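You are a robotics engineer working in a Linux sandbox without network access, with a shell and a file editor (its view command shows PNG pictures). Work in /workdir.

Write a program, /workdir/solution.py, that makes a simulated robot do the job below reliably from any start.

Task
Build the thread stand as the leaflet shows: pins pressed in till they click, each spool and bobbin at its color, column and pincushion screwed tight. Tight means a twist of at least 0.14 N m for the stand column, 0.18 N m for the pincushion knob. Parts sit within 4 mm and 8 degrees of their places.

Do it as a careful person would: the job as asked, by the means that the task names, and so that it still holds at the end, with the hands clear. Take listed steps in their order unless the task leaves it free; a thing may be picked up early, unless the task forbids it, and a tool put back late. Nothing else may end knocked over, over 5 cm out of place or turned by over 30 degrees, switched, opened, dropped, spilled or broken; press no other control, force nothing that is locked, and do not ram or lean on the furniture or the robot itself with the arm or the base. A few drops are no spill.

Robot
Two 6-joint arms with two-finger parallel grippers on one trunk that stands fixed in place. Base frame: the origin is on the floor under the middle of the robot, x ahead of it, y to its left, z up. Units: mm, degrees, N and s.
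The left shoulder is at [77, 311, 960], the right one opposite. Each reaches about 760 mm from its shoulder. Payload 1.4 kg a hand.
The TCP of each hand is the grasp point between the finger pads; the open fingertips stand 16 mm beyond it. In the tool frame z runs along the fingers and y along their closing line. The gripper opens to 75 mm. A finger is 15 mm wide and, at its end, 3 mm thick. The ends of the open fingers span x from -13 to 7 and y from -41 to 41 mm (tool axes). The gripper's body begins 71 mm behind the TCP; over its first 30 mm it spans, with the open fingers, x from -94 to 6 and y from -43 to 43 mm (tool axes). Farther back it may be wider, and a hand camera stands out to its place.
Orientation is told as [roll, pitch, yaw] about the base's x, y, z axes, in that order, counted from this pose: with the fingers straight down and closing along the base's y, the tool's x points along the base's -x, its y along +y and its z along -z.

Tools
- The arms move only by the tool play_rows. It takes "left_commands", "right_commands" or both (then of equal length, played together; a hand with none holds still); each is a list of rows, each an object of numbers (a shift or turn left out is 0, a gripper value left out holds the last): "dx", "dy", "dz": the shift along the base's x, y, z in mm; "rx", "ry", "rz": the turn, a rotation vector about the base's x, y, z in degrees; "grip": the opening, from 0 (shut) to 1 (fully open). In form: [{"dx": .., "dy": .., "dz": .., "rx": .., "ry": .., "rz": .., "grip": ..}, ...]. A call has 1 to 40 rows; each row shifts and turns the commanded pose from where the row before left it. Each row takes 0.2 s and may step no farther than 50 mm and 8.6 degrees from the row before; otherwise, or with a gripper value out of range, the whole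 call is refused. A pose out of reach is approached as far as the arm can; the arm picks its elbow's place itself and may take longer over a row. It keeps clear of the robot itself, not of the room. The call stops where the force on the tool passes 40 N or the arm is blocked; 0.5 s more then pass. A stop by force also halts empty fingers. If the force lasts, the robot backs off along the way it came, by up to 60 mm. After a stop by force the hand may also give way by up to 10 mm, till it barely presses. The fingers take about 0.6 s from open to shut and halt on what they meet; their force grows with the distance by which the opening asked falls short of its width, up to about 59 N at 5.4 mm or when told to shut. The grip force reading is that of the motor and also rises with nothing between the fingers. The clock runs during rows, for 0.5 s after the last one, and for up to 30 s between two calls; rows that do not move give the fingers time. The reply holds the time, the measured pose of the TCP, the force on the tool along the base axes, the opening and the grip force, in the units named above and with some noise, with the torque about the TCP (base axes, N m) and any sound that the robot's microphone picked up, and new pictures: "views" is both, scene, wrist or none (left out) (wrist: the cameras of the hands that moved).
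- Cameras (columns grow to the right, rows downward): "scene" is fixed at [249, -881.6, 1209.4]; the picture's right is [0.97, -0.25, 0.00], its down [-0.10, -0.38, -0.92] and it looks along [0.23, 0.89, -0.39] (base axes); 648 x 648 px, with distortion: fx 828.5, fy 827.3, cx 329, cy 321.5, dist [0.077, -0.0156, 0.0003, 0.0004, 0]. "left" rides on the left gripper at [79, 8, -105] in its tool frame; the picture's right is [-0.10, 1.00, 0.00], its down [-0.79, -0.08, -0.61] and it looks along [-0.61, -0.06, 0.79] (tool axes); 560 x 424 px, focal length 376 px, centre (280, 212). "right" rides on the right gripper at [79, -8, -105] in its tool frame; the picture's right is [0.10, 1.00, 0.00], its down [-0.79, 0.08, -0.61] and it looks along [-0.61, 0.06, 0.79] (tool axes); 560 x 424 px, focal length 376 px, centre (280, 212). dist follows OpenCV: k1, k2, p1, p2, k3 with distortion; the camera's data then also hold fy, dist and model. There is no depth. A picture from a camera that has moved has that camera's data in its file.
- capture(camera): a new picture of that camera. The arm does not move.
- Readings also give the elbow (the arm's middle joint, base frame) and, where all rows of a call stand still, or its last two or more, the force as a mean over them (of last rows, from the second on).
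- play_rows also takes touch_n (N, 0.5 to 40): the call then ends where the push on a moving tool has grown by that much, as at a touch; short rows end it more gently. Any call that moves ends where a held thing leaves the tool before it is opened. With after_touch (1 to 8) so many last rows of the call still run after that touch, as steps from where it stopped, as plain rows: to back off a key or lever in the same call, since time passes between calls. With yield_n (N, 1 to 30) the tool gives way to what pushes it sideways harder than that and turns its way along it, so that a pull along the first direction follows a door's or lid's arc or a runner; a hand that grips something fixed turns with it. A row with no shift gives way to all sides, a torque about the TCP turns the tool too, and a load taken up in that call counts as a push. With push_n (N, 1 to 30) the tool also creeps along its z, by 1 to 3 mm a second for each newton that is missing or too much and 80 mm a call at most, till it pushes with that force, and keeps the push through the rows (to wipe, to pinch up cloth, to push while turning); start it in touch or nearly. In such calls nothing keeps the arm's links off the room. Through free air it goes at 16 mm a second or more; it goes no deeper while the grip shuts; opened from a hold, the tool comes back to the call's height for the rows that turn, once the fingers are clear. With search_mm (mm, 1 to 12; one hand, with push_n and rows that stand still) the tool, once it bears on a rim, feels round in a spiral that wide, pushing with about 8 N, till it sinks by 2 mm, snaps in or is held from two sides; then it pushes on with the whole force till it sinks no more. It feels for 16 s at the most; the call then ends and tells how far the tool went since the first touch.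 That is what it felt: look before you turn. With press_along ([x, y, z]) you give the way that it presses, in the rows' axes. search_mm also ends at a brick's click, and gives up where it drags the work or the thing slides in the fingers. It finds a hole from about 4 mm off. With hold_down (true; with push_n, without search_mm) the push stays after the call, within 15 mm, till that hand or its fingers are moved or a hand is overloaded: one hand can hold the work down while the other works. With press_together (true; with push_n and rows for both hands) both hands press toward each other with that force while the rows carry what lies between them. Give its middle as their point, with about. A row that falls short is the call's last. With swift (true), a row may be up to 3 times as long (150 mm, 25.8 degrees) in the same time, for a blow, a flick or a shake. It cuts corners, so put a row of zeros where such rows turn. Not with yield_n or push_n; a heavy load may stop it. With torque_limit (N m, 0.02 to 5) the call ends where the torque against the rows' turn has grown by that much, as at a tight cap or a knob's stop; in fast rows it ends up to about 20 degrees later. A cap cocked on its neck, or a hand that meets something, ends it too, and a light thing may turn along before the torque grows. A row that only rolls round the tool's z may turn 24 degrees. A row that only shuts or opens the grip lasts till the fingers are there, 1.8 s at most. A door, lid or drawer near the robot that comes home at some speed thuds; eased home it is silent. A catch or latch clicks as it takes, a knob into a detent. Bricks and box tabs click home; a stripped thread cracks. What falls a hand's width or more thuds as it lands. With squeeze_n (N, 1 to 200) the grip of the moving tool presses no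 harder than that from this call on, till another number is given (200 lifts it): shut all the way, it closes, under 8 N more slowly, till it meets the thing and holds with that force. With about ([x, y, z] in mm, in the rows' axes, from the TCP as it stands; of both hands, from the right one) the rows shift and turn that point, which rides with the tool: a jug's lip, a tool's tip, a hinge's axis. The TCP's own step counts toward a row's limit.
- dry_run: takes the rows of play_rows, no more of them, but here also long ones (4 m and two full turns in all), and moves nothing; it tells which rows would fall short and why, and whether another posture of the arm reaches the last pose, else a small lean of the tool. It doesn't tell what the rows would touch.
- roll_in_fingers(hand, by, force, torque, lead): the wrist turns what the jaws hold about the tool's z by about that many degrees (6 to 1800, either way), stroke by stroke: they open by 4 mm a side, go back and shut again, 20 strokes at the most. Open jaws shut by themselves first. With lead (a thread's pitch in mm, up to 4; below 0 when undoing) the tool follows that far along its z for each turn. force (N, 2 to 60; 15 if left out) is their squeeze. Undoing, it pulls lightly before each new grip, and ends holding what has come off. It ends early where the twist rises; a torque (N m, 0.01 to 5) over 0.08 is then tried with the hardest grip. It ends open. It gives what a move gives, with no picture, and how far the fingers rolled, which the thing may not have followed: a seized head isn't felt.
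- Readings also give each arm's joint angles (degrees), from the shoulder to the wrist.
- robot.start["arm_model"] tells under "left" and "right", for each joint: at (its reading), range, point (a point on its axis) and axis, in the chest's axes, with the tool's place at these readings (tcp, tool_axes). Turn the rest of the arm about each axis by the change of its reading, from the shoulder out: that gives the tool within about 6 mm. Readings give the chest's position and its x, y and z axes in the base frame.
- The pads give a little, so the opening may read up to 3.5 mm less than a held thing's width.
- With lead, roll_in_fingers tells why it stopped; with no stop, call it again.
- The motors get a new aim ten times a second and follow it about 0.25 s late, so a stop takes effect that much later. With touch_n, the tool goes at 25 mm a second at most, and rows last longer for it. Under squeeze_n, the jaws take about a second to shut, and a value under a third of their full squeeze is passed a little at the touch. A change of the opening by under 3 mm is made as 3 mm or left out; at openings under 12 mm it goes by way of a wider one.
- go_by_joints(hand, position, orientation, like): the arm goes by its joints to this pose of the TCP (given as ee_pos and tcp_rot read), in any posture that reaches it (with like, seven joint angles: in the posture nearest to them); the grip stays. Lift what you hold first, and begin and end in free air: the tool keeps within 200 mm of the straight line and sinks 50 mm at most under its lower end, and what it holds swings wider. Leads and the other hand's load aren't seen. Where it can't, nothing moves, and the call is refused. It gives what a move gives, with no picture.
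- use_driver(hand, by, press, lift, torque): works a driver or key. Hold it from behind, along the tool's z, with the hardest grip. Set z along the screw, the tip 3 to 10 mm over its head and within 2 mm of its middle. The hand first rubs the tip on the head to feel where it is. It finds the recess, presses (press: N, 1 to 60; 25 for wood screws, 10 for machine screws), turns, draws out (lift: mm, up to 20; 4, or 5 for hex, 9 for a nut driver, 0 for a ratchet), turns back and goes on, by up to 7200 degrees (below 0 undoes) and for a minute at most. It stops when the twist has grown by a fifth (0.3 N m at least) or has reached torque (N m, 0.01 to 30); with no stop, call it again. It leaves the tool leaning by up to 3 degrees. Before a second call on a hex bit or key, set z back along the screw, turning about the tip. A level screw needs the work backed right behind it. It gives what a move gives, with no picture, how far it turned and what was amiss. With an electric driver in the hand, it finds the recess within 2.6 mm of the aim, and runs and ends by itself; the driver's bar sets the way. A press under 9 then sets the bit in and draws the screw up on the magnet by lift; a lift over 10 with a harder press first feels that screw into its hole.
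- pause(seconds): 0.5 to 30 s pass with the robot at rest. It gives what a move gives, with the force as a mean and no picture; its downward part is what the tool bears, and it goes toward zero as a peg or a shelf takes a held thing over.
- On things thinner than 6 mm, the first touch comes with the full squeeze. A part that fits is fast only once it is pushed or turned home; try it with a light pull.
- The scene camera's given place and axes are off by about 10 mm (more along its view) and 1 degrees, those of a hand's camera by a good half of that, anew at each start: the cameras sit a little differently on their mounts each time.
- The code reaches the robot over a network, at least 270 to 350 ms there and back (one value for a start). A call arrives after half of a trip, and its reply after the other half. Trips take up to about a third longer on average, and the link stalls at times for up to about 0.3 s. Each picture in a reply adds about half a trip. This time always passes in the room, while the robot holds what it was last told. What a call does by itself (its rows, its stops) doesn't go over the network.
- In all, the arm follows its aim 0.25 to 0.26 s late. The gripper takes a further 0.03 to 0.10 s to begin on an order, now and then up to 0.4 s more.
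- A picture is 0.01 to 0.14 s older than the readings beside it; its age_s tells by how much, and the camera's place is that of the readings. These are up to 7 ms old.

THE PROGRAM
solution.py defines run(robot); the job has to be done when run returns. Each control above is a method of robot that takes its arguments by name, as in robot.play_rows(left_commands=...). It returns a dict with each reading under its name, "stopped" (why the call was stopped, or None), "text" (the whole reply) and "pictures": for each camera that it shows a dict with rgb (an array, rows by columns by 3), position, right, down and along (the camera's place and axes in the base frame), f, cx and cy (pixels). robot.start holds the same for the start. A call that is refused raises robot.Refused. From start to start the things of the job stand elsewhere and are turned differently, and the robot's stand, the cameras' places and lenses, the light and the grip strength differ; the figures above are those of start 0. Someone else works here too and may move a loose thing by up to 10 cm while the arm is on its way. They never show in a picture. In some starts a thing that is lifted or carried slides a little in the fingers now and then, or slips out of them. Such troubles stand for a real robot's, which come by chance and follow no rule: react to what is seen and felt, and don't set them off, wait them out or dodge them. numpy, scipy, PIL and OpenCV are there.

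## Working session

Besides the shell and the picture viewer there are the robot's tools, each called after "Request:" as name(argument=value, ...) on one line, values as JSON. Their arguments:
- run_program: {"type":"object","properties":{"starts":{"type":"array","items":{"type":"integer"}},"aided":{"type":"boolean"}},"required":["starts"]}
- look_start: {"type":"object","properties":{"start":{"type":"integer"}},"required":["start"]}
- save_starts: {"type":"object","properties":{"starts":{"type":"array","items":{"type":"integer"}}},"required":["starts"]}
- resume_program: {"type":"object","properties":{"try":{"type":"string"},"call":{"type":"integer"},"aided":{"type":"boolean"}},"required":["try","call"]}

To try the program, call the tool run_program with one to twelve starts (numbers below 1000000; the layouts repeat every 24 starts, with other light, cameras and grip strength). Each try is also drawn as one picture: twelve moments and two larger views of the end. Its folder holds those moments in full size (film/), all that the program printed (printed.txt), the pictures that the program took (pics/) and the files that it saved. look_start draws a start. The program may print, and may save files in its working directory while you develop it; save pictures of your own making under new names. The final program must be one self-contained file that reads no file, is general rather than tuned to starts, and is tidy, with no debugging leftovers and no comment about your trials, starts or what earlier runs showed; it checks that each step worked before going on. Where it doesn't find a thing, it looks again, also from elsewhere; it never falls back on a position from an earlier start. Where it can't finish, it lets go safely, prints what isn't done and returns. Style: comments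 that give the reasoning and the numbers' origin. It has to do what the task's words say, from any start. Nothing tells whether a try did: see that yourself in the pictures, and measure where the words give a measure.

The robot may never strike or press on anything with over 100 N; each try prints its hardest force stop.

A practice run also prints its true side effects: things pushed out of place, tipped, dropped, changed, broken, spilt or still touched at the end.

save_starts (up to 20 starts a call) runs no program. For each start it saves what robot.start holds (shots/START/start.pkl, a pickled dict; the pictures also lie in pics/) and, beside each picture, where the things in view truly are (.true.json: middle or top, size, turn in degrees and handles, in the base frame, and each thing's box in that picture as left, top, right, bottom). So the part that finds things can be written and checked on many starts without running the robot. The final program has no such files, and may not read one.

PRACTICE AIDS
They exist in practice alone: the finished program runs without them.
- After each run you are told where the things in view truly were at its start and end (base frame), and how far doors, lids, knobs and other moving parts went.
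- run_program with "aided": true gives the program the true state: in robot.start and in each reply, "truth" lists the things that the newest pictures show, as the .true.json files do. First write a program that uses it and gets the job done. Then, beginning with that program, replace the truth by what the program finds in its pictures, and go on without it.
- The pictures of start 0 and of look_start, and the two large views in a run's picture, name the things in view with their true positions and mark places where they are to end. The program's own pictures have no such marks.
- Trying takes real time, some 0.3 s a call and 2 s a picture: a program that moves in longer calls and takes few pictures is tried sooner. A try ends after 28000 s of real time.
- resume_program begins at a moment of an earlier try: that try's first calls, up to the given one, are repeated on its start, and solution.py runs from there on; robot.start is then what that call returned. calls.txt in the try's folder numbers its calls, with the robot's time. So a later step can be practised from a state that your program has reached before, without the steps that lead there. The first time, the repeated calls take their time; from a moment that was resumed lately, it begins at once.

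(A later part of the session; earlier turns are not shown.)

```bash
cd /workdir; ls; ls runs | tail -20; wc -l src/*; cat src/90_build.py
```

```text
dev
pics
runs
shots
solution.py
src
start0
037_start68
038_start100
038_start108
038_start110
038_start118
038_start129
038_start98
039_start118
040_start131
040_start132
040_start133
040_start134
040_start135
040_start140
040_start142
040_start144
040_start147
040_start149
040_start150
040_start151
   162 src/10_geometry.py
    56 src/20_hand.py
   272 src/30_arm.py
   168 src/40_view.py
   252 src/50_things.py
    37 src/55_shapes.py
   120 src/60_calibrate.py
   248 src/70_table.py
   385 src/75_plan.py
   216 src/80_look.py
   216 src/85_handle.py
   467 src/90_build.py
  2599 total


# ---------------------------------------------------------------------------
# Building the stand
# ---------------------------------------------------------------------------

# The leaflet's steps. The pins may go into their holes in any order.
STEPS = [[Seat(COLUMN, CENTRE, 772, 785)],
         [Seat(PIN, SITES[name], 760.5, 772.1) for name in COLOURS],
         *[[Seat(SPOOLS[name], SITES[name], 772.1, 835.5)] for name in COLOURS],
         *[[Seat(BOBBINS[name], SITES[name], 817.1, 835.5)] for name in COLOURS],
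         [Seat(THIMBLE, SITES["peg"], 771.5, 785.5)],
         [Seat(DISH, CENTRE, 867, 881.3)],
         [Seat(CUSHION, CENTRE, 870.5, 881.3)]]
# These parts go in only a few mm by their weight; so much shows that they have. For the others it is 4.5.
SHORT_ENTRIES = {PIN: 3.0, COLUMN: 3.0, CUSHION: 2.5}
# A rim is felt for down to 7 mm below where it should be, and farther with a pin, which may have tipped unseen.
DEEPEST_FEEL = {PIN: 12}
# The task's tolerance for a part's place.
TOLERANCE = 4.0
# The twist that is aimed at, over what free turning reads: about twice what the task
# asks for, since the reading is reckoned from the motors.
TWISTS = {COLUMN: 0.30, CUSHION: 0.35}
# Where a part is tried next if it bears on a rim, along and across the camera's sight (mm).
# Holes take their parts from about 1.4 mm off, and the distance is what is least sure.
OFFSETS_TO_TRY = [(0, 0), (0, 0), (1.7, 0), (-1.7, 0), (0, 0), (0, 1.5), (0, -1.5), (3.2, 0), (-3.2, 0)]


class Builder(Hands):
    def __init__(self, robot):
        super().__init__(robot)
        # The parts on the base by their seats, and the seats whose parts are fully home.
        self.mounted, self.done = {}, set()
        # Where the base stood when it was last found handy, and the troubles since the last pick.
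        self.handy, self.setbacks = None, 0
        self.refused = robot.Refused

    def draw_base_near(self):
        """Slide the base, by its stud or its column, to where both hands can work on it from above."""
        if self.handy is not None and apart(self.handy, self.table.base.p) < 25:
            return
        self.find_base()
        shift = self.planner.nearer_base() - self.table.base.p
        handle = max(self.table.fitted(), key=lambda part: (part.shape is COLUMN, part.shape is STUD))

        def cost(hold):
            p, R = hold.grasp.hand(hold.thing)
            q = hold.arm.joints_for(p + shift, R)
            return np.inf if q is None else hold.cost + strain(q) + abs(hold.grasp.lean)

        holds = [self.planner.hold(arm, grasp, handle)
                 for arm in self.arms for grasp in grasps_of(handle.shape) if norm(shift) > 25]
        hold = min(filter(None, holds), key=cost, default=None)
        if hold and cost(hold) < np.inf:
            self.slide_base(hold, shift)
            self.find_base()
        self.handy = self.table.base.p.copy()

    def take_handle(self, hold):
        """Grip the base by its stud or its column. Returns the hand's pose."""
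        arm, grasp, handle, self.grasp = hold.arm, hold.grasp, hold.thing, hold.grasp
        arm.grip(grasp.opening)
        self.sight_base(self.go(arm, arm.joints_for(*grasp.hand(handle, hold.rise))))
        if apart(self.table.base.p, handle.p) > 10:
            raise Trouble("the base is not where it was")
        p, R = grasp.hand(Thing(handle.shape, at_height(self.table.base.p, handle.p[2]), handle.R))
        arm.line(p, R, 25)
        arm.settle(p, R, within=1.4, point=grasp.pad, tries=6)
        self.close(arm, grasp, handle.shape)
        return p, R

    def slide_base(self, hold, shift):
        arm, (p, R) = hold.arm, self.take_handle(hold)
        try:
            arm.line(p + shift, R, 40, free=False)
        finally:
            self.table.move_base(at_height(arm.pose()[0] - p, 0), 0)
            self.let_go(arm, 45)

    def turn_base(self, by):
        """Turn the base by its column: clockwise, so that the thread can only get tighter."""
        while by > 10 * DEG:
            hold, sweep = self.planner.stroke(next(part for part in self.table.fitted() if part.shape is COLUMN))
            if sweep < 20 * DEG:
                return
            arm, pose, step = hold.arm, self.take_handle(hold), min(by, sweep)
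            try:
                self.swing_round(arm, pose, self.table.base.p, np.linspace(0, -step, int(step / (5 * DEG)) + 2))
                self.table.move_base(CENTRE, -step)
            finally:
                self.let_go(arm, 45)
            self.sight_base(arm.view())
            by -= step

    # -- Fitting a part

    def aim(self, arm, seat, R, carried=False):
        """Look at the held part and the base. Returns the hand's pose that puts the one on the other's seat."""
        view = arm.view()
        held = self.sight_held(view, carried)
        # Making up for more would take the hand out of the room that was planned for it.
        if angle(R @ held.axis, UP) > 8 * DEG:
            raise Trouble(f"the {seat.shape.name} has tipped in the fingers")
        return hand_for(held, R, seat.on(self.sight_base(view)))

    def depth(self, arm, seat, p, R):
        """How far the held part's foot is below the rim that it is to pass, if this pose would seat it."""
        above = arm.held.carried(*arm.pose()).at(0) - arm.held.carried(p, R).at(0)
        return seat.entry - seat.foot - above[2]

    def sink_and_aim(self, arm, seat, p, R, depth):
        arm.sink(depth - self.depth(arm, seat, p, R), 3.5)
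        return self.aim(arm, seat, R)

    def bearing_aim(self, arm, seat, p, R):
        """The held part rests on the rim. If it seems to be below that, it is nearer along the camera's sight."""
        depth, sight = self.depth(arm, seat, p, R), arm.held.at(0) - arm.lens()[0]
        if abs(depth) > DEEPEST_FEEL.get(seat.shape, 7) - 1:
            raise Trouble(f"the {seat.shape.name} does not come down where it should")
        held = arm.held.carried(sight * depth / (arm.pose()[1] @ sight)[2], np.eye(3))
        foot = held.at(0)
        # A pin whose foot is that far off has swung about the pads.
        tipped = swing(held.axis * [1, 0, 1], (self.grasp.pad - foot) * [1, 0, 1])
        if seat.shape is PIN and norm(turn_of(tipped)) > 4 * DEG:
            held = held.relative(foot, np.eye(3)).carried(foot, tipped)
        arm.held, self.gripped, self.felt = held, held, True
        return self.aim(arm, seat, R)

    def feel_rim(self, arm, seat, p, R):
        """Set the part down beside its hole. That touch tells its distance, which a picture hardly does."""
        travel, things = seat.entry - seat.foot, self.table.fitted()
        beside = max((p + travel * UP + side * R[:, 1] for side in (-7.5, 7.5)),
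                     key=lambda p: self.table.elbow_room(p, R, arm.opening, things, 25))
        self.hover(arm, beside, R, arm.held.at(0), gap=9, within=1.4, tries=4)
        p, R = self.bearing_aim(arm, seat, *self.sink_and_aim(arm, seat, p, R, DEEPEST_FEEL.get(seat.shape, 7)))
        arm.rise(6)
        return p, R

    def insert(self, hold, seat):
        """Bring the held part into its hole or onto its spike, as far as it goes."""
        arm = hold.arm
        hold, R, view = self.carry(hold)
        if apart(seat.on(self.sight_base(view)).p, hold.thing.p) > 10:
            raise Trouble("the base is not where it was")
        p, R = self.aim(arm, seat, R, carried=True)
        enough = SHORT_ENTRIES.get(seat.shape, 4.5)
        if seat.shape in (*SHORT_ENTRIES, *FREEDOMS):
            p, R = self.feel_rim(arm, seat, p, R)
        for along, sideways in OFFSETS_TO_TRY:
            offset = (seat.entry - seat.foot) * UP + along * unit(at_height(-R[:, 0], 0)) + sideways * R[:, 1]
            for _ in range(4):
                if not self.hover(arm, p + offset, R, arm.held.at(0)):
                    break
                p, R = self.aim(arm, seat, R)
            p, R = self.sink_and_aim(arm, seat, p, R, enough + 3)
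            if self.depth(arm, seat, p, R) > enough:
                if self.lower(arm, seat, p, R):
                    return
                (p, R), self.felt = self.aim(arm, seat, R, carried=True), False
            if not self.felt:
                p, R = self.bearing_aim(arm, seat, p, R)
            arm.rise(6)
        raise Trouble(f"the {seat.shape.name} does not go into its place")

    def lower(self, arm, seat, p, R):
        """Take a part that seems started the rest of its way down. Returns whether it truly was."""
        if seat.shape is PIN:
            # Beyond 24 N the pin slides through the fingers. Their very ends can only start it.
            return self.press(arm, p, R, arm.held.at(0), 9 if self.grasp.pad[2] else 24)
        if arm.pose()[0][2] - p[2] > 12:
            arm.line(p + 3 * UP, R, 25, free=False)
        arm.sink(arm.pose()[0][2] - p[2] + 1, 3 if seat.shape in TWISTS else 2)
        return self.felt or self.depth(arm, seat, *self.aim(arm, seat, R)) > 7

    def press(self, arm, p, R, point, most):
        """Press a pin on to a pose, harder and harder, till it clicks. Returns whether it is in its hole.

        There it goes almost freely to 5 mm from home, where one on the rim stays at 11.
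        The arm gives by about 0.2 mm for each newton, and may be stopped as blocked.
        """
        arm.clicked = inside = False
        with contextlib.suppress(Trouble):
            for force in range(3, most + 1, 3):
                # An aim far below a pin that sticks would swing the wrist forward and tip the pin.
                short = 0 if inside else max(arm.pose()[0][2] - p[2] - 5, 0)
                if (q := arm.joints_for(p + short * UP, R, spare=5 * DEG)) is None:
                    break
                arm.follow([q + arm.press_lead(q, -force * UP)], free=False)
                here, turned = arm.pose()
                miss = here + turned @ point - p - R @ point
                if arm.clicked or norm(miss[:2]) > 5 + 0.15 * force:
                    break
                inside |= miss[2] + 0.2 * force < 7.1
                if force >= 15 and not inside:
                    break
        arm.relax()
        return arm.clicked or inside

    def press_top(self, seat):
        """Press a started pin home with the shut fingers' ends. Push fits take up to about 25 N."""
        holds = [self.planner.seated(arm, Grasp(PIN, lean * DEG, PIN.height, FINGER_APEX[2]), seat)
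                 for arm in self.arms for lean in range(0, 25, 6)]
        hold = min(filter(None, holds), key=lambda hold: hold.cost + 9 * hold.grasp.lean, default=None)
        if hold is None:
            raise Trouble("the pin's top is out of reach")
        arm, grasp, self.grasp = hold.arm, hold.grasp, hold.grasp
        arm.grip(0)
        view, presses = self.go(arm, arm.joints_for(*grasp.hand(hold.thing, hold.rise))), 0
        for _ in range(4):
            pin = self.off_seat(seat, view)
            p, R = grasp.hand(Thing(PIN, seat.on(self.sight_base(view)).p, hold.thing.R))
            self.hover(arm, p + at_height(pin.at(PIN.height) if pin else CENTRE, 4), R, grasp.pad, gap=11)
            arm.sink(arm.pose()[0][2] - p[2] + 8, 3)
            arm.clicked = False
            # Fingers that have missed the top sink on beside it.
            if arm.pose()[0][2] > p[2] - 5.5:
                self.press(arm, p, R, grasp.pad, 30)
                presses += 1
            self.withdraw(arm, 30)
            view = arm.view()
            if arm.clicked:
                return view
            if presses == 3:
                print("A pin was pressed as hard as the arm can, but no click was heard.")
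                return view
        raise Trouble("the fingers miss the pin's top")

    def mount(self, hold, seat):
        """Bring the held part as far home as it goes, and let go of it."""
        arm = hold.arm
        try:
            self.insert(hold, seat)
        except Trouble:
            # A part that slips out right over its seat may well have landed on it.
            if not self.has_dropped(arm) or apart(arm.held.carried(*arm.pose()).p, hold.thing.p) > 10:
                raise
            arm.clicked = False
        self.mounted[seat] = seat.part()
        self.table.base.shape.parts.append(self.mounted[seat])
        if seat.shape is PIN and arm.clicked:
            self.done.add(seat)
        self.let_go(arm, hold.rise)
        return arm.view()

    def unmount(self, seat):
        self.table.base.shape.parts.remove(self.mounted.pop(seat))
        self.done.discard(seat)

    def lift_off(self, seat, height):
        """Take a part that has stuck on its way down off its spike again."""
        holds = [self.planner.seated(arm, grasp, seat) for arm in self.arms for grasp in grasps_of(seat.shape)]
        if hold := min(filter(None, holds), key=lambda hold: hold.cost + hold.grasp.cost, default=None):
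            hold.thing.p[2] += height
            try:
                self.pick(hold, hold.thing, [])
            finally:
                if hold.arm.held:
                    self.unmount(seat)

    # -- Checking

    def off_seat(self, seat, view):
        """A part on the base as a picture shows it, from the middle of its seat; None if it does not show it."""
        base = self.sight_base(view)
        target = seat.on(base)
        others = [base] + [part.carried(base.p, base.R) for part in base.shape.parts if part is not self.mounted[seat]]
        if seat.shape is PIN and seat not in self.done:
            # Until it has clicked, it stands about 4 mm high and may lean by 6 degrees.
            pin = target.relative(target.at(0), np.eye(3))
            tried = [pin.carried(target.at(4), turn(np.array([a, b, 0]) * DEG))
                     for a, b in itertools.product(range(-6, 7, 2), repeat=2)]
        else:
            tried = [target.carried(height * UP, np.eye(3)) for height in np.arange(-1, seat.entry - seat.foot + 2)]
        start = max(tried, key=lambda thing: view.agreement(thing.outline(view, others)))
        seen = fit(start, [view], (0.4, 0.4, 1), (2, 2, 1), others=others, pivot=start.at(0))
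        # The thimble mirrors the wood, so the bare peg could pass for it.
        if seat.shape is THIMBLE:
            peg = next(part for part in others if part.shape is PEG)
            if fit(peg, [view], (0.4, 0.4, 0.4), (0.2, 0.2, 1), others=others).support > 0.5:
                return None
        return seen.relative(target.p, np.eye(3)) if seen.support > 0.42 and seen.evidence > 15 else None

    def check(self, seat, views, limit=np.inf):
        """How far over its seat a part is. It is looked at from several sides before it counts
        as lost, or as higher than the limit."""
        views, place, heights = list(views), seat.on(self.table.base).p, []
        arm = views[-1].arm if views else self.nearest_arm(place)
        for index in range(len(views) + 3):
            if index == len(views):
                views.append(self.go(arm, self.planner.viewpoint(arm, place, views, 200)))
            with contextlib.suppress(Trouble):
                if part := self.off_seat(seat, views[index]):
                    heights.append(part.p[2])
                    if part.p[2] < limit:
                        break
        if heights:
            return min(heights)
        self.find_base()
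        if apart(seat.on(self.table.base).p, place) > 15:
            return self.check(seat, [], limit)
        self.unmount(seat)
        self.table.mislay(seat.shape, place)
        raise Trouble(f"the {seat.shape.name} is not in its place")

    # -- Threads

    def swing_round(self, arm, pose, axis_point, angles, push=0.0, **options):
        """Turn the hand from a pose about an upright axis, through these angles, pressing down."""
        p, R = pose
        goals = [arm.joints_for(axis_point + rot_z(a) @ (p - axis_point), rot_z(a) @ R, spare=5 * DEG) for a in angles]
        if any(q is None for q in goals):
            raise Trouble(f"the {arm.side} arm cannot turn that far")
        arm.follow([q + arm.press_lead(q, -push * UP) for q in goals], free=False, **options)
        return -arm.reply[arm.side + "_torque"][2] * np.sign(angles[-1] - angles[0])

    def screw(self, seat):
        """Turn a started part down, stroke by stroke, and tighten it."""
        part = seat.on(self.table.base).carried(4 * UP, np.eye(3))
        hold, sweep = self.planner.stroke(part)
        if hold is None:
            raise Trouble(f"no hand can turn the {seat.shape.name}")
        arm, grasp, self.grasp = hold.arm, hold.grasp, hold.grasp
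        arm.grip(grasp.opening)
        view = self.go(arm, arm.joints_for(*grasp.hand(hold.thing, hold.rise)))
        # What the twist reads while the thread runs free; the joints' friction alone gives about this.
        middle, free = part.p, [0.07]
        # The threads take about four turns.
        for _ in range(int(10 * 360 * DEG / sweep)):
            seen = self.off_seat(seat, view)
            if seen is None or apart(middle, self.table.base.p) > 20:
                raise Trouble(f"the {seat.shape.name} is not where it was")
            height = max(seen.p[2], 0)
            middle = seat.on(self.table.base).p + height * UP
            pose = grasp.hand(Thing(seat.shape, middle, hold.thing.R))
            if norm(pose[0] - arm.pose()[0]) > 3:
                arm.line(*pose, 35)
                arm.settle(*pose, within=2.2, point=grasp.pad, tries=4)
            self.close(arm, grasp, seat.shape)
            # The fingers have drawn the part between them.
            p, R = arm.pose()
            middle = middle - R[:, 1] * ((middle - p) @ R[:, 1])
            turned = self.turn_down(arm, middle, sweep, sweep if height > 3 else 33 * DEG, free, TWISTS[seat.shape])
            if turned is None:
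                self.let_go(arm, 45)
                return arm.view()
            arm.relax()
            arm.grip(grasp.opening)
            self.swing_round(arm, grasp.hand(Thing(seat.shape, middle, hold.thing.R)), middle,
                             np.linspace(-turned, 0, int(turned / (7.5 * DEG)) + 2), views="wrist")
            view = arm.view()
        raise Trouble(f"the {seat.shape.name} does not get tight")

    def turn_down(self, arm, middle, sweep, piece, free, tight):
        """One clockwise stroke, in pieces. Returns its angle, or None once the twist has grown by `tight`.

        The base is held only by its friction on the table, so the hand presses down:
        lightly while the thread runs free, and hard for the last degrees.
        """
        pose, turned = arm.pose(), 0.0
        while turned < sweep - 1e-6:
            step = min(sweep - turned, piece)
            angles = np.linspace(turned, turned + step, int(step / (7 * DEG)) + 2)[1:]
            twist, turned = self.swing_round(arm, pose, middle, -angles, 4), angles[-1]
            if twist < np.median(free) + 0.13:
                free.append(twist)
                continue
            for turned in turned + np.arange(12) * 1.5 * DEG:
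                twist = self.swing_round(arm, pose, middle, -turned + np.array([1, 0.5, 0]) * DEG, 12)
                if twist > np.median(free) + tight:
                    return None
        return turned

    # -- The job

    def fetch(self, seats):
        """Get a part for one of some seats into a hand. Returns the hold in which it is to end,
        and the seat, which is None if it has to be set down first."""
        for arm in self.arms:
            if arm.held:
                # After trouble a new grasp may do better. A pin would topple, so it is kept longer.
                grasp = self.grasp.as_seen(arm.held)
                ends = [(hold, seat) for seat in seats if (hold := self.planner.seated(arm, grasp, seat))]
                if ends and self.setbacks < (5 if arm.held.shape is PIN else 3):
                    return min(ends, key=lambda end: end[0].cost)
                self.put_aside(arm)
        self.draw_base_near()
        for may_turn in (True, False):
            thing, views = self.find(seats[0].shape)
            by, pick, put, seat = self.planner.plan(thing, seats, may_turn)
            if not by:
                break
            self.turn_base(by)
        self.setbacks = 0
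        self.pick(pick, thing, views)
        return put, seat

    def advance(self, seats):
        """One move of a part toward one of some seats, and all that it then takes to get it home."""
        seat, views = next((seat for seat in seats if seat in self.mounted), None), []
        if seat is None:
            hold, seat = self.fetch(seats)
            if seat is None:
                return self.put(hold)
            views = [self.mount(hold, seat)]
        if seat.shape in (PIN, *TWISTS) and seat not in self.done:
            self.check(seat, views)
            views = [self.press_top(seat) if seat.shape is PIN else self.screw(seat)]
        # A pin's top is too faint against the column to tell its height; the click has done that.
        limit = np.inf if seat.shape is PIN else TOLERANCE
        if (height := self.check(seat, views, limit)) > limit:
            if seat.shape not in TWISTS:
                self.lift_off(seat, height)
            raise Trouble(f"the {seat.shape.name} stayed {height:.0f} mm short of its place")
        self.done.add(seat)

    def persist(self, step, *arguments, tries=4):
        """Do a step; after trouble, get the hands clear and try it anew."""
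        for _ in range(tries):
            try:
                if self.planner:
                    self.recover()
                return step(*arguments)
            except (Trouble, self.refused) as trouble:
                print("Trouble:", trouble)
                self.setbacks += 1
        raise Trouble("too much went wrong")

    def build(self, steps):
        for seats in steps:
            # A part may be set down twice on its way.
            for _ in range(5 * len(seats)):
                if free := [seat for seat in seats if seat not in self.done]:
                    self.persist(self.advance, free, tries=10)
            if not self.done.issuperset(seats):
                raise Trouble(f"the {seats[0].shape.name} did not get to its place")

    def audit(self):
        """Look the whole stand over. The pins and the column are hidden by now, but other parts stand on them."""
        middle = at_height(self.table.base.p, 825)
        views = [view for arm in self.arms for view in self.look_at(arm, middle, 2, 270)]
        for seat in [seat for seat in self.mounted if seat.shape not in (PIN, COLUMN)]:
            self.check(seat, views)

    def finish(self):
        """Leave the hands empty and clear of everything."""
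        for arm in self.arms:
            if arm.held:
                self.put_aside(arm)
            arm.grip(FULL_OPENING)
            self.park(arm)


def run(robot):
    builder = Builder(robot)
    try:
        builder.persist(builder.survey)
        for _ in range(2):
            builder.build(STEPS)
            builder.persist(builder.audit)
            if all(builder.done.issuperset(seats) for seats in STEPS):
                break
    except Trouble as trouble:
        print("Giving up:", trouble)
    with contextlib.suppress(Trouble):
        builder.persist(builder.finish)
    missing = [seat.shape.name for seats in STEPS for seat in seats if seat not in builder.done]
    print("Not done: " + ", ".join(missing) if missing else "The thread stand is built.")
```

```bash
cd /workdir; cat src/85_handle.py src/30_arm.py
```

```text
# ---------------------------------------------------------------------------
# Handling: picking up, carrying, setting down
# ---------------------------------------------------------------------------

# The fingers' squeeze (N; 200 lifts the limit). Plastic parts need little, while the
# smooth thimble would swing between the pads.
SQUEEZES, LIGHT_SQUEEZE = {PIN: 200, COLUMN: 200, CUSHION: 200, STUD: 200, THIMBLE: 35}, 18
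# How far a picture may shift (mm) and turn (degrees) a held part from where it was gripped: across the
# camera's sight, sideways and along it. A pin is too thin to show its distance or its lean along the
# sight, and the thimble mirrors the fingers, so these are left as they were picked up.
FREEDOMS = {PIN: ((1, 0.5, 0.05), (1, 0.1, 1)), THIMBLE: ((1, 0.05, 0.05), (0.1, 0.1, 0.1))}
USUAL_FREEDOM = ((1.2, 0.6, 1), (2, 2, 2))


def hand_for(held, R, target, rise=0.0):
    """The pose, turned as little as can be from R, that brings a held part to a target."""
    R = swing(R @ held.axis, target.axis) @ R
    return target.p + rise * UP - R @ held.p, R


class Hands(Eyes):
    def __init__(self, robot):
        super().__init__(robot)
        # The grasp in use, how the part sat in it when that was last known well, and whether by touch.
        self.grasp, self.gripped, self.felt = None, None, False
        # Where the hand last found nothing to pick up.
        self.missed = None

    def hover(self, arm, p, R, point, gap=6, within=0.7, tries=10):
        """Bring a point of the hand a gap short of a pose, on the way that the shoulder alone
        would take it down. Returns whether the hand had to move."""
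        slopes = jacobian(arm.q)
        down = unit(slopes[:3, 1] + cross(slopes[3:, 1], R @ point))
        p = p + gap * down / down[2]
        off = arm.settle(p, R, within, point, loose=down, tries=0)
        if off < 1.25 * within:
            return False
        if off > 3:
            arm.line(p, R, 25, free=False)
        arm.settle(p, R, within, point, loose=down, tries=tries)
        return True

    def reach(self, hold, thing, views=()):
        """Lower the open fingers round a thing, checking on the way that it is still there."""
        arm, grasp = hold.arm, hold.grasp
        arm.grip(grasp.opening)
        views = [view for view in views if view.arm is arm]
        views.append(self.go(arm, arm.joints_for(*grasp.hand(hold.thing, hold.rise))))
        spun = hold.thing
        for rise in (7, 0):
            if self.refit(spun, views[-1:]).support > 0.35:
                spun = self.refit(spun, views)
            # A thing that was missed before and then found in the same place is only hard to see from here.
            elif self.missed is None or apart(self.missed, thing.p) > 4:
                self.missed = thing.p.copy()
                raise Trouble(f"the {thing.shape.name} is not where it was")
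            if rise:
                arm.line(*grasp.hand(spun, rise), 50, views="wrist")
                views.append(arm.view())
        if thing.shape is PIN and abs(thing.axis[2]) < 0.5:
            # A lying pin is caught only by fingers that touch the ground.
            self.hover(arm, *grasp.hand(spun), grasp.pad, within=1.4)
            arm.sink(10, 1.5)
        else:
            arm.line(*grasp.hand(spun), 20)
            arm.settle(*grasp.hand(spun), within=1.6, point=grasp.pad, tries=6)
        return spun

    def close(self, arm, grasp, shape):
        arm.grip(0, squeeze_n=SQUEEZES.get(shape, LIGHT_SQUEEZE))
        # The pads give by up to 3.5 mm.
        if not max(grasp.width - 4.5, 0.8) < arm.opening < grasp.width + 2.5:
            arm.grip(grasp.opening)
            raise Trouble(f"the fingers did not close on the {shape.name}")

    def pick(self, hold, thing, views):
        arm, grasp = hold.arm, hold.grasp
        self.planner.failed.append(grasp.hand(hold.thing))
        spun = self.reach(hold, thing, views)
        held = spun.relative(*arm.pose())
        self.close(arm, grasp, thing.shape)
        self.planner.failed, self.missed = [], None
        # Closing centres the part between the pads and squares it with them.
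        planned = grasp.part(thing.shape)
        held.p[1] = planned.p[1]
        held.R = swing(held.axis, held.axis * [1, 0, 1]) @ held.R
        arm.held, self.gripped, self.grasp, self.felt = held, held, grasp, False
        self.table.take(thing)
        p, R = arm.pose()
        arm.line(p + hold.rise * UP, R, 35, free=False, views="wrist")
        self.sight_held(arm.view(), carried=True)

    def has_dropped(self, arm):
        return arm.opening < max(self.grasp.width - 6, 0.8)

    def sight_held(self, view, carried=False):
        """Bring the held part's pose in the tool frame up to date with a picture, and return it.

        One picture tells little of its distance, so that stays near what was known before.
        After a carry, or if it fits badly, it may have slid down or tipped.
        """
        arm, (p, R) = view.arm, view.tool
        guess, pivot = self.gripped.carried(p, R), p + R @ self.grasp.pad
        if self.has_dropped(arm):
            raise Trouble(f"the {guess.shape.name} has slipped out of the fingers")
        shifts, turns = FREEDOMS.get(guess.shape, USUAL_FREEDOM)
        sight = unit(guess.at(0) - view.eye)
        upward = unit(cross(R[:, 1], sight))
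        frame = np.c_[upward, cross(sight, upward), sight]

        def fitted(thing, start=None):
            if self.felt:
                return fit(thing, [view], (*shifts[:2], 0.05), turns, (6, 4, 3, 2), frame, pivot=thing.at(0), start=start)
            return fit(thing, [view], shifts, turns, (6, 4, 3, 2), frame, pivot=pivot, start=start)

        def slid(thing):
            """The thing slid to where its foot's outline fits clearly better, if there is such a place."""
            outline, slides = thing.outline(view), np.outer(np.arange(-28, 21) / 2, UP)
            foot = (outline[0] - thing.at(0)) @ thing.axis < 4
            scores = view.match([column[foot] for column in outline],
                                view.project(thing.at(0) + slides) - view.project(thing.at(0))).sum(0) / max(foot.sum(), 1)
            clearly = scores.max() > max(0.35, scores[26:31].max() + 0.2)
            return thing.carried(slides[scores.argmax()], np.eye(3)) if clearly else thing

        seen = steady = fitted(guess, arm.held.carried(p, R))
        if carried and (lower := slid(steady)) is not steady:
            seen = max(fitted(lower), steady, key=lambda thing: thing.support - 0.05 * (thing is steady))
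        if seen.support < (0.35 if guess.shape in FREEDOMS else 0.5):
            # It swings freely about the line between the pads, and rocks a little across it.
            tipped = [slid(guess.relative(pivot, np.eye(3)).carried(pivot, turn(R @ [rock, tilt, 0] * DEG)))
                      for tilt in range(-42, 43, 6) for rock in (-6, -3, 0, 3, 6)]
            tipped.sort(key=lambda thing: -view.agreement(thing.outline(view)))
            seen = max([seen, *map(fitted, tipped[:8])], key=lambda thing: thing.support + 0.15 * (thing is seen))
        if seen.support > 0.3:
            arm.held = seen.relative(p, R)
            if seen is not steady:
                self.gripped, self.felt = arm.held, False
        elif carried and steady.in_sight > 12:
            raise Trouble(f"the {guess.shape.name} does not show between the fingers")
        return arm.held

    def carry(self, hold):
        """Bring the held part over its destination. Returns the hand's turn there and its picture."""
        arm = hold.arm
        planned = self.grasp.part(arm.held.shape)
        if norm(arm.held.p - planned.p) > 4 or angle(arm.held.axis, planned.axis) > 4 * DEG:
            hold = self.planner.hold(arm, self.grasp.as_seen(arm.held), hold.thing, hold.rise)
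            if hold is None:
                raise Trouble(f"the {arm.held.shape.name} sits too badly in the fingers")
        p, R = hand_for(arm.held, hold.grasp.hand(hold.thing)[1], hold.thing, hold.rise)
        return hold, R, self.go(arm, arm.joints_for(p, R, spare=3 * DEG))

    def let_go(self, arm, rise):
        arm.relax()
        arm.grip(self.grasp.opening)
        arm.held = None
        self.withdraw(arm, rise)

    def withdraw(self, arm, rise):
        """Go straight up as far as the arm reaches, and the rest by the shoulder."""
        (p, R), straight = arm.pose(), rise
        while straight > 5 and arm.joints_for(p + straight * UP, R, spare=3 * DEG) is None:
            straight -= 5
        if straight > 5:
            arm.line(p + straight * UP, R, 50, views="wrist")
        if straight < rise:
            arm.rise(rise - straight)

    def put(self, hold):
        """Set the held part down on bare ground."""
        arm, bare = hold.arm, self.table.bare
        # Something may have been moved there, so the place is not tried again unless this goes well.
        self.table.bare = bare & (cells_from(hold.thing.p) > 45)
        hold, R, view = self.carry(hold)
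        # A part that the picture does not show is still set down, by what was known of it.
        with contextlib.suppress(Trouble):
            self.sight_held(view, carried=True)
        held, rest = arm.held, hold.thing
        if self.has_dropped(arm):
            raise Trouble(f"the {held.shape.name} has slipped out of the fingers")
        arm.line(*hand_for(held, R, rest, 5), 35, free=False)
        arm.sink(held.carried(*arm.pose()).p[2] - rest.p[2] + 1.5, 2.5)
        left = held.carried(*arm.pose())
        # Less than this may be the part's own slide in the fingers.
        if left.p[2] > rest.p[2] + 15:
            raise Trouble(f"something is in the way of the {held.shape.name}")
        self.table.bare = bare
        # A part that leans on its rim rights itself.
        self.table.loose.append(left if left.axis[2] < 0.7 else resting(left.shape, left.at(0), self.table.grounds(left.p)[-1]))
        self.let_go(arm, hold.rise)

    def put_aside(self, arm):
        """Set the held part down in any way that the grasp allows. A pin that is stood up will topple."""
        grasp, thing = self.grasp.as_seen(arm.held), arm.held.carried(*arm.pose())
        tilts = (90 * DEG, 0) if thing.shape is PIN else (0, 90 * DEG)
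        for tilt, place in itertools.product((*tilts, angle(thing.axis, UP)), self.planner.free_places(arm, thing, 8)):
            holds = [self.planner.hold(arm, grasp, resting(thing.shape, place, place[2], tilt, bearing * DEG))
                     for bearing in range(0, 360 if tilt else 1, 45)]
            if any(holds):
                self.grasp = grasp
                return self.put(min(filter(None, holds), key=lambda hold: hold.cost))
        raise Trouble(f"there is no room to set the {thing.shape.name} down")

    def recover(self):
        """After trouble: get the hands clear, and find out where things are."""
        for arm in self.arms:
            if arm.held and self.has_dropped(arm):
                self.table.mislay(arm.held.shape, arm.pose()[0])
                arm.held = None
            for _ in range(4):
                if self.planner.leeway(arm, arm.q, arm.opening, arm.held) < 10:
                    (self.let_go if self.grasp and not arm.held else self.withdraw)(arm, 30)
        if self.base_lost:
            self.find_base()


# ---------------------------------------------------------------------------
# The arms
# ---------------------------------------------------------------------------

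# What lies between an arm's readings and its true pose, with the value that is
# expected and its spread. The task tells of some mm and 2 to 6 degrees in all,
# and of about 5 mm and 0.6 degrees for the camera's mount.
OFFSETS, BACKLASH, SAG = slice(0, 6), slice(6, 12), slice(12, 15)
FOOT_SHIFT, FOOT_TURN, LENS_SHIFT, LENS_TURN = (slice(i, i + 3) for i in (15, 18, 21, 24))
ERROR_MEAN = np.r_[np.zeros(6), np.array([-.15, -.06, -.02, -.04, -.11, -.1, .45, -.5, .2]) * DEG,
                   np.zeros(12)]
ERROR_SPREAD = np.r_[np.array([2, 2, 2, 4, 4, 4] + [.06] * 6 + [.3] * 3) * DEG,
                     [12] * 3, [.7 * DEG] * 3, [6] * 3, [.6 * DEG] * 3]
# A joint sticks till its command leads it by about this much, backward and forward.
FRICTION_LEAD = np.array([[-.45, -1.9, -1.1, -.8, -.8, -.8], [.45, 1.4, .7, .8, .8, .8]]) * DEG
# N mm for each radian that a command leads beyond that, from pressing on the table.
STIFFNESS = np.array([80, 80, 80, 20, 10, 10]) * 1000.0
# How far each joint moves the fingers (mm per radian), roughly.
LEVERS = np.array([500, 520, 400, 230, 170, 60.0])
# How far (mm) a nudge of each joint may miss: the elbow and the wrist's pitch start with a jerk.
JERKS = np.array([0.25, 0.2, 1.5, 0.6, 0.45, 0.2])
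ROW_KEYS = ("dx", "dy", "dz", "rx", "ry", "rz")


def gravity_levers(q):
    """How far out the weight hangs from shoulder, elbow and wrist, about 1 at full reach."""
    fore = q[1] + q[2] - math.pi / 2
    level = math.cos(fore + q[3])
    elbow = FOREARM * math.cos(fore) + FOREARM_RISE * math.sin(fore) + WRIST * level
    wrist = (WRIST + 130 * math.cos(q[4])) * level
    return np.array([(UPPER_ARM * math.sin(q[1]) + elbow) / 400, elbow / 400, wrist / 200])


class Arm:
    """One arm. Poses are true ones, as far as `errors` has been calibrated."""

    def __init__(self, robot, side):
        self.robot, self.side = robot, side
        self.sign = 1 if side == "left" else -1
        self.root = np.array([60.0, 300.0 * self.sign, 960.0])
        self.mount = camera_mount(self.sign)
        self.errors = ERROR_MEAN.copy()
        self.lead, self.effort = FRICTION_LEAD.copy(), np.full((2, 6), 0.85)
        # `held` is the part between the fingers, in the tool frame.
        self.white, self.held, self.clicked = None, None, False
        self.read(robot.start)
        self.command = self.motors.copy()

    # -- Readings and poses

    def read(self, reply):
        """The joints are worked out from the TCP's reading, which has finer steps than theirs."""
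        roll, pitch, yaw = np.array(reply[self.side + "_tcp_rot"]) * DEG
        R = rot_z(yaw) @ rot_y(pitch) @ rot_x(roll) @ FINGERS_DOWN
        self.motors = inverse(self.root, np.array(reply[self.side + "_ee_pos"]), R)
        self.opening = reply[self.side + "_gripper_width"]
        self.reply = reply
        self.clicked |= "snap" in str(reply.get("heard"))

    @property
    def going(self):
        """Which way each motor presses on its link, from -1 to 1."""
        return np.tanh((self.command - self.motors) / (0.15 * DEG))

    @property
    def q(self):
        """The links' angles: they trail the motors by their backlash."""
        return self.motors + self.errors[BACKLASH] * self.going

    def pose_at(self, q, errors=None):
        e = self.errors if errors is None else errors
        true = q + e[OFFSETS]
        true[1:4] += e[SAG] * gravity_levers(true)
        p, R = forward(np.zeros(3), true)
        foot = turn(e[FOOT_TURN])
        return self.root + e[FOOT_SHIFT] + foot @ p, foot @ R

    def pose(self):
        return self.pose_at(self.q)

    def lens(self, errors=None):
        """The camera's pose in the tool frame."""
        e = self.errors if errors is None else errors
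        return self.mount[0] + e[LENS_SHIFT], turn(e[LENS_TURN]) @ self.mount[1]

    def joints_for(self, p, R, spare=0.0):
        """Link angles for a true pose, or None if they pass the planning range by more than `spare`."""
        e = self.errors
        foot = turn(-e[FOOT_TURN])
        q = inverse(np.zeros(3), foot @ (p - self.root - e[FOOT_SHIFT]), foot @ R)
        if q is None:
            return None
        q[1:4] -= e[SAG] * gravity_levers(q)
        q -= e[OFFSETS]
        return q if (q > JOINT_LOW - spare).all() and (q < JOINT_HIGH + spare).all() else None

    # -- Moves

    def send(self, commands, **options):
        """Play joint commands as rows, split where a row would pass 50 mm or 8.6 degrees."""
        rows, last = [], self.command
        p, R = forward(self.root, last)
        for command in commands:
            p1, R1 = forward(self.root, command)
            parts = int(max(norm(p1 - p) / 45, norm(turn_of(R1 @ R.T)) / (7.8 * DEG))) + 1
            for part in range(1, parts + 1):
                between = last + (command - last) * part / parts
                p1, R1 = forward(self.root, between)
                step = np.r_[p1 - p, turn_of(R1 @ R.T) / DEG]
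                rows.append((dict(zip(ROW_KEYS, step.tolist())), between))
                p, R = p1, R1
            last = command
        for first in range(0, len(rows), 40):
            chunk = rows[first:first + 40]
            self.read(self.robot.play_rows(**{self.side + "_commands": [r for r, _ in chunk]}, **options))
            self.command = chunk[-1][1]
            short = [value for key, value in self.reply.items() if "out of reach" in key]
            if self.reply["stopped"] or short:
                why = self.reply["stopped"] or short[0]
                self.take_hold()
                raise Trouble(f"the {self.side} arm was stopped: {why}")

    def take_hold(self):
        """After a stop the commanded pose is unknown, so it is set anew where the arm is."""
        self.command = self.motors
        self.read(self.robot.go_by_joints(hand=self.side, position=self.reply[self.side + "_ee_pos"],
                                          orientation=self.reply[self.side + "_tcp_rot"]))

    def follow(self, goals, slack=0.6, free=True, **options):
        """Pass through link angles, a row each, with every joint led by its friction.

        A joint that is within `slack` mm of its goal is left standing. In free air
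        the lead that each joint ends with is kept for the next move.
        """
        at, command, commands = self.q, self.command, []
        going, moved = np.zeros(6), np.zeros(6)
        for goal in goals:
            off = goal - at
            moving = (abs(off) * LEVERS > slack) | (off * going > 0)
            moved = np.where(moving & (off * going < 0), 0, moved) + off * moving
            going = np.where(moving, np.sign(off), going)
            at = np.where(moving, goal, at)
            lead = np.where(going > 0, self.lead[1], self.lead[0]) - self.errors[BACKLASH] * going
            command = np.where(moving, goal + lead, command)
            commands.append(command)
        self.send(commands + [command], **options)
        if free:
            lead = self.command - self.motors
            for j in np.flatnonzero(abs(moved) > 0.5 * DEG):
                k = int(going[j] > 0)
                self.lead[k, j] += 0.4 * np.clip(lead[j] - self.lead[k, j], -0.6 * DEG, 0.6 * DEG)

    def line(self, p, R, speed, **options):
        """Go straight to a pose."""
        here, turned = self.pose()
        swung = turn_of(R @ turned.T)
        shares = np.linspace(0, 1, int(norm(p - here) / 15 + norm(swung) / 0.15) + 2)[1:]
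        goals = [self.joints_for(here + (p - here) * s, turn(swung * s) @ turned, spare=4 * DEG) for s in shares]
        if any(goal is None for goal in goals):
            raise Trouble(f"the {self.side} arm cannot go straight there")
        self.follow(paced([self.q] + goals, speed), **options)

    def press_lead(self, q, force):
        """How far the command has to lead for the hand to press with a force."""
        return jacobian(q)[:3].T @ force / STIFFNESS

    def relax(self):
        """Stop pressing: bring the command back within the joints' friction."""
        middle = self.lead.mean(0)
        lead = np.clip(self.command - self.motors, *(middle + 0.6 * (self.lead - middle)))
        self.send([(self.command + self.motors + lead) / 2, self.motors + lead])

    def sink(self, way, force):
        """Lower the hand `way` mm, or till it bears on something with about that force.

        The shoulder does it alone, since it starts with hardly a jerk. Its friction may be
        a degree more than was learnt, so it gets up to three more shoves to break loose,
        and one more once it has moved.
        """
        lever = -jacobian(self.q)[2, 1]
        goal, most = self.pose()[0][2] - way, force * lever / STIFFNESS[1]
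        lead, shoves = self.lead[1, 1], 3
        for _ in range(14):
            height, command = self.pose()[0][2], self.command.copy()
            if height < goal + 0.7:
                return
            step = min((height - goal) / lever, most)
            command[1] = self.motors[1] + lead + step
            self.send([command - [0, step * share, 0, 0, 0, 0] for share in (0.7, 0.35, 0, 0)])
            if height - self.pose()[0][2] > 0.6:
                shoves = min(shoves, 1)
            elif lead - self.lead[1, 1] + step > most - 0.2 * DEG and (shoves := shoves - 1) < 0:
                return
            else:
                lead += 0.4 * DEG

    def rise(self, way):
        """Lift the hand by the shoulder alone, which takes a part off a rim without dragging it."""
        step = np.eye(6)[1] * way / jacobian(self.q)[2, 1]
        self.follow([self.q + step * share for share in (0.2, 0.6, 1)], free=False)

    def view(self):
        """The picture that came with the last reply, or else a new one."""
        if self.side not in self.reply["pictures"]:
            self.send([self.command], views="wrist")
        return View(self, self.reply["pictures"][self.side])

    def grip(self, opening, **options):
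        row = {"grip": float(np.clip(opening / FULL_OPENING, 0, 1))}
        self.read(self.robot.play_rows(**{self.side + "_commands": [row]}, **options))

    def settle(self, p, R, within, point, loose=None, tries=8):
        """Nudge the joints till a point of the hand (tool frame) is that near its place.

        Joints break loose with a jerk, so as few as will do are moved; each nudge starts
        gently and grows only while its joint stays stuck. A lean of 4 degrees, a spin of 8
        and a miss of 6 mm along the direction `loose` each count as one millimetre.
        """
        weights = np.diag([1, 1, 1, 14, 14, 7.0])
        if loose is not None:
            weights[:3, :3] -= 5 / 6 * np.outer(loose, loose)
        middle, half = self.lead.mean(0), np.ptp(self.lead, axis=0) / 2
        self.effort += 0.2 * (0.85 - self.effort) * (tries > 0)
        for attempt in range(tries + 1):
            q, (here, turned) = self.q, self.pose()
            miss = weights @ np.r_[p + R @ point - here - turned @ point, turn_of(R @ turned.T)]
            if (off := max(norm(miss[:3]), norm(miss[3:]))) < within or attempt == tries:
                return off
            slopes = jacobian(q)
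            slopes[:3] += np.cross(slopes[3:].T, turned @ point).T
            step = sparse_step(weights @ slopes, miss)
            needed, side = step != 0, ((step > 0).astype(int), np.arange(6))
            way = np.where(needed, np.sign(step), np.sign(self.command - self.motors - middle))
            command = q + middle + way * (half * np.where(needed, self.effort[side], 0.4) - self.errors[BACKLASH])
            self.send([command + 0.8 * step] * 2)
            share = (self.q - q) / np.where(needed, step, 1)
            change = np.where(share < 0.35, 0.15, -0.12 * np.clip(share - 1.2, 0, 3))
            self.effort[side] = np.clip(self.effort[side] + needed * change, 0.2, 1.8)


def sparse_step(slopes, miss):
    """The turn of up to four joints that is likely to leave least of a miss."""
    options = []
    for joints in (list(chosen) for count in range(1, 5) for chosen in itertools.combinations(range(6), count)):
        # A joint goes about a third more or less than it is asked to.
        rows = np.vstack([slopes[:, joints], np.diag(np.linalg.norm(slopes[:, joints], axis=0) / 3)])
        wanted, step = np.r_[miss, np.zeros(len(joints))], np.zeros(6)
        step[joints] = np.linalg.lstsq(rows, wanted, rcond=None)[0]
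        options.append((norm(rows @ step[joints] - wanted) ** 2 + norm(JERKS[joints]) ** 2, step))
    return min(options, key=lambda option: option[0])[1]


def paced(corners, speed):
    """Rows along a line of joint angles, at up to `speed` mm a second, easing in and out."""
    corners = np.array(corners)
    poses = [forward(np.zeros(3), q) for q in corners]
    # A turn counts as the way of a point 250 mm off its axis.
    ways = [max(norm(b[0] - a[0]), 250 * norm(turn_of(b[1] @ a[1].T)), 200 * abs(step).max(), 1e-6)
            for a, b, step in zip(poses, poses[1:], np.diff(corners, axis=0))]
    along = np.r_[0, np.cumsum(ways)]
    row = 0.2 * speed
    count = 1
    while True:
        ease = np.minimum(0.35 * np.arange(1, count + 1), 0.12 * np.arange(count, 0, -1) ** 1.5)
        steps = np.minimum(row, ease * max(row, 20))
        if steps.sum() >= along[-1]:
            break
        count += 1
    marks = np.cumsum(steps) * along[-1] / steps.sum()
    return list(np.array([np.interp(marks, along, joint) for joint in corners.T]).T)
```

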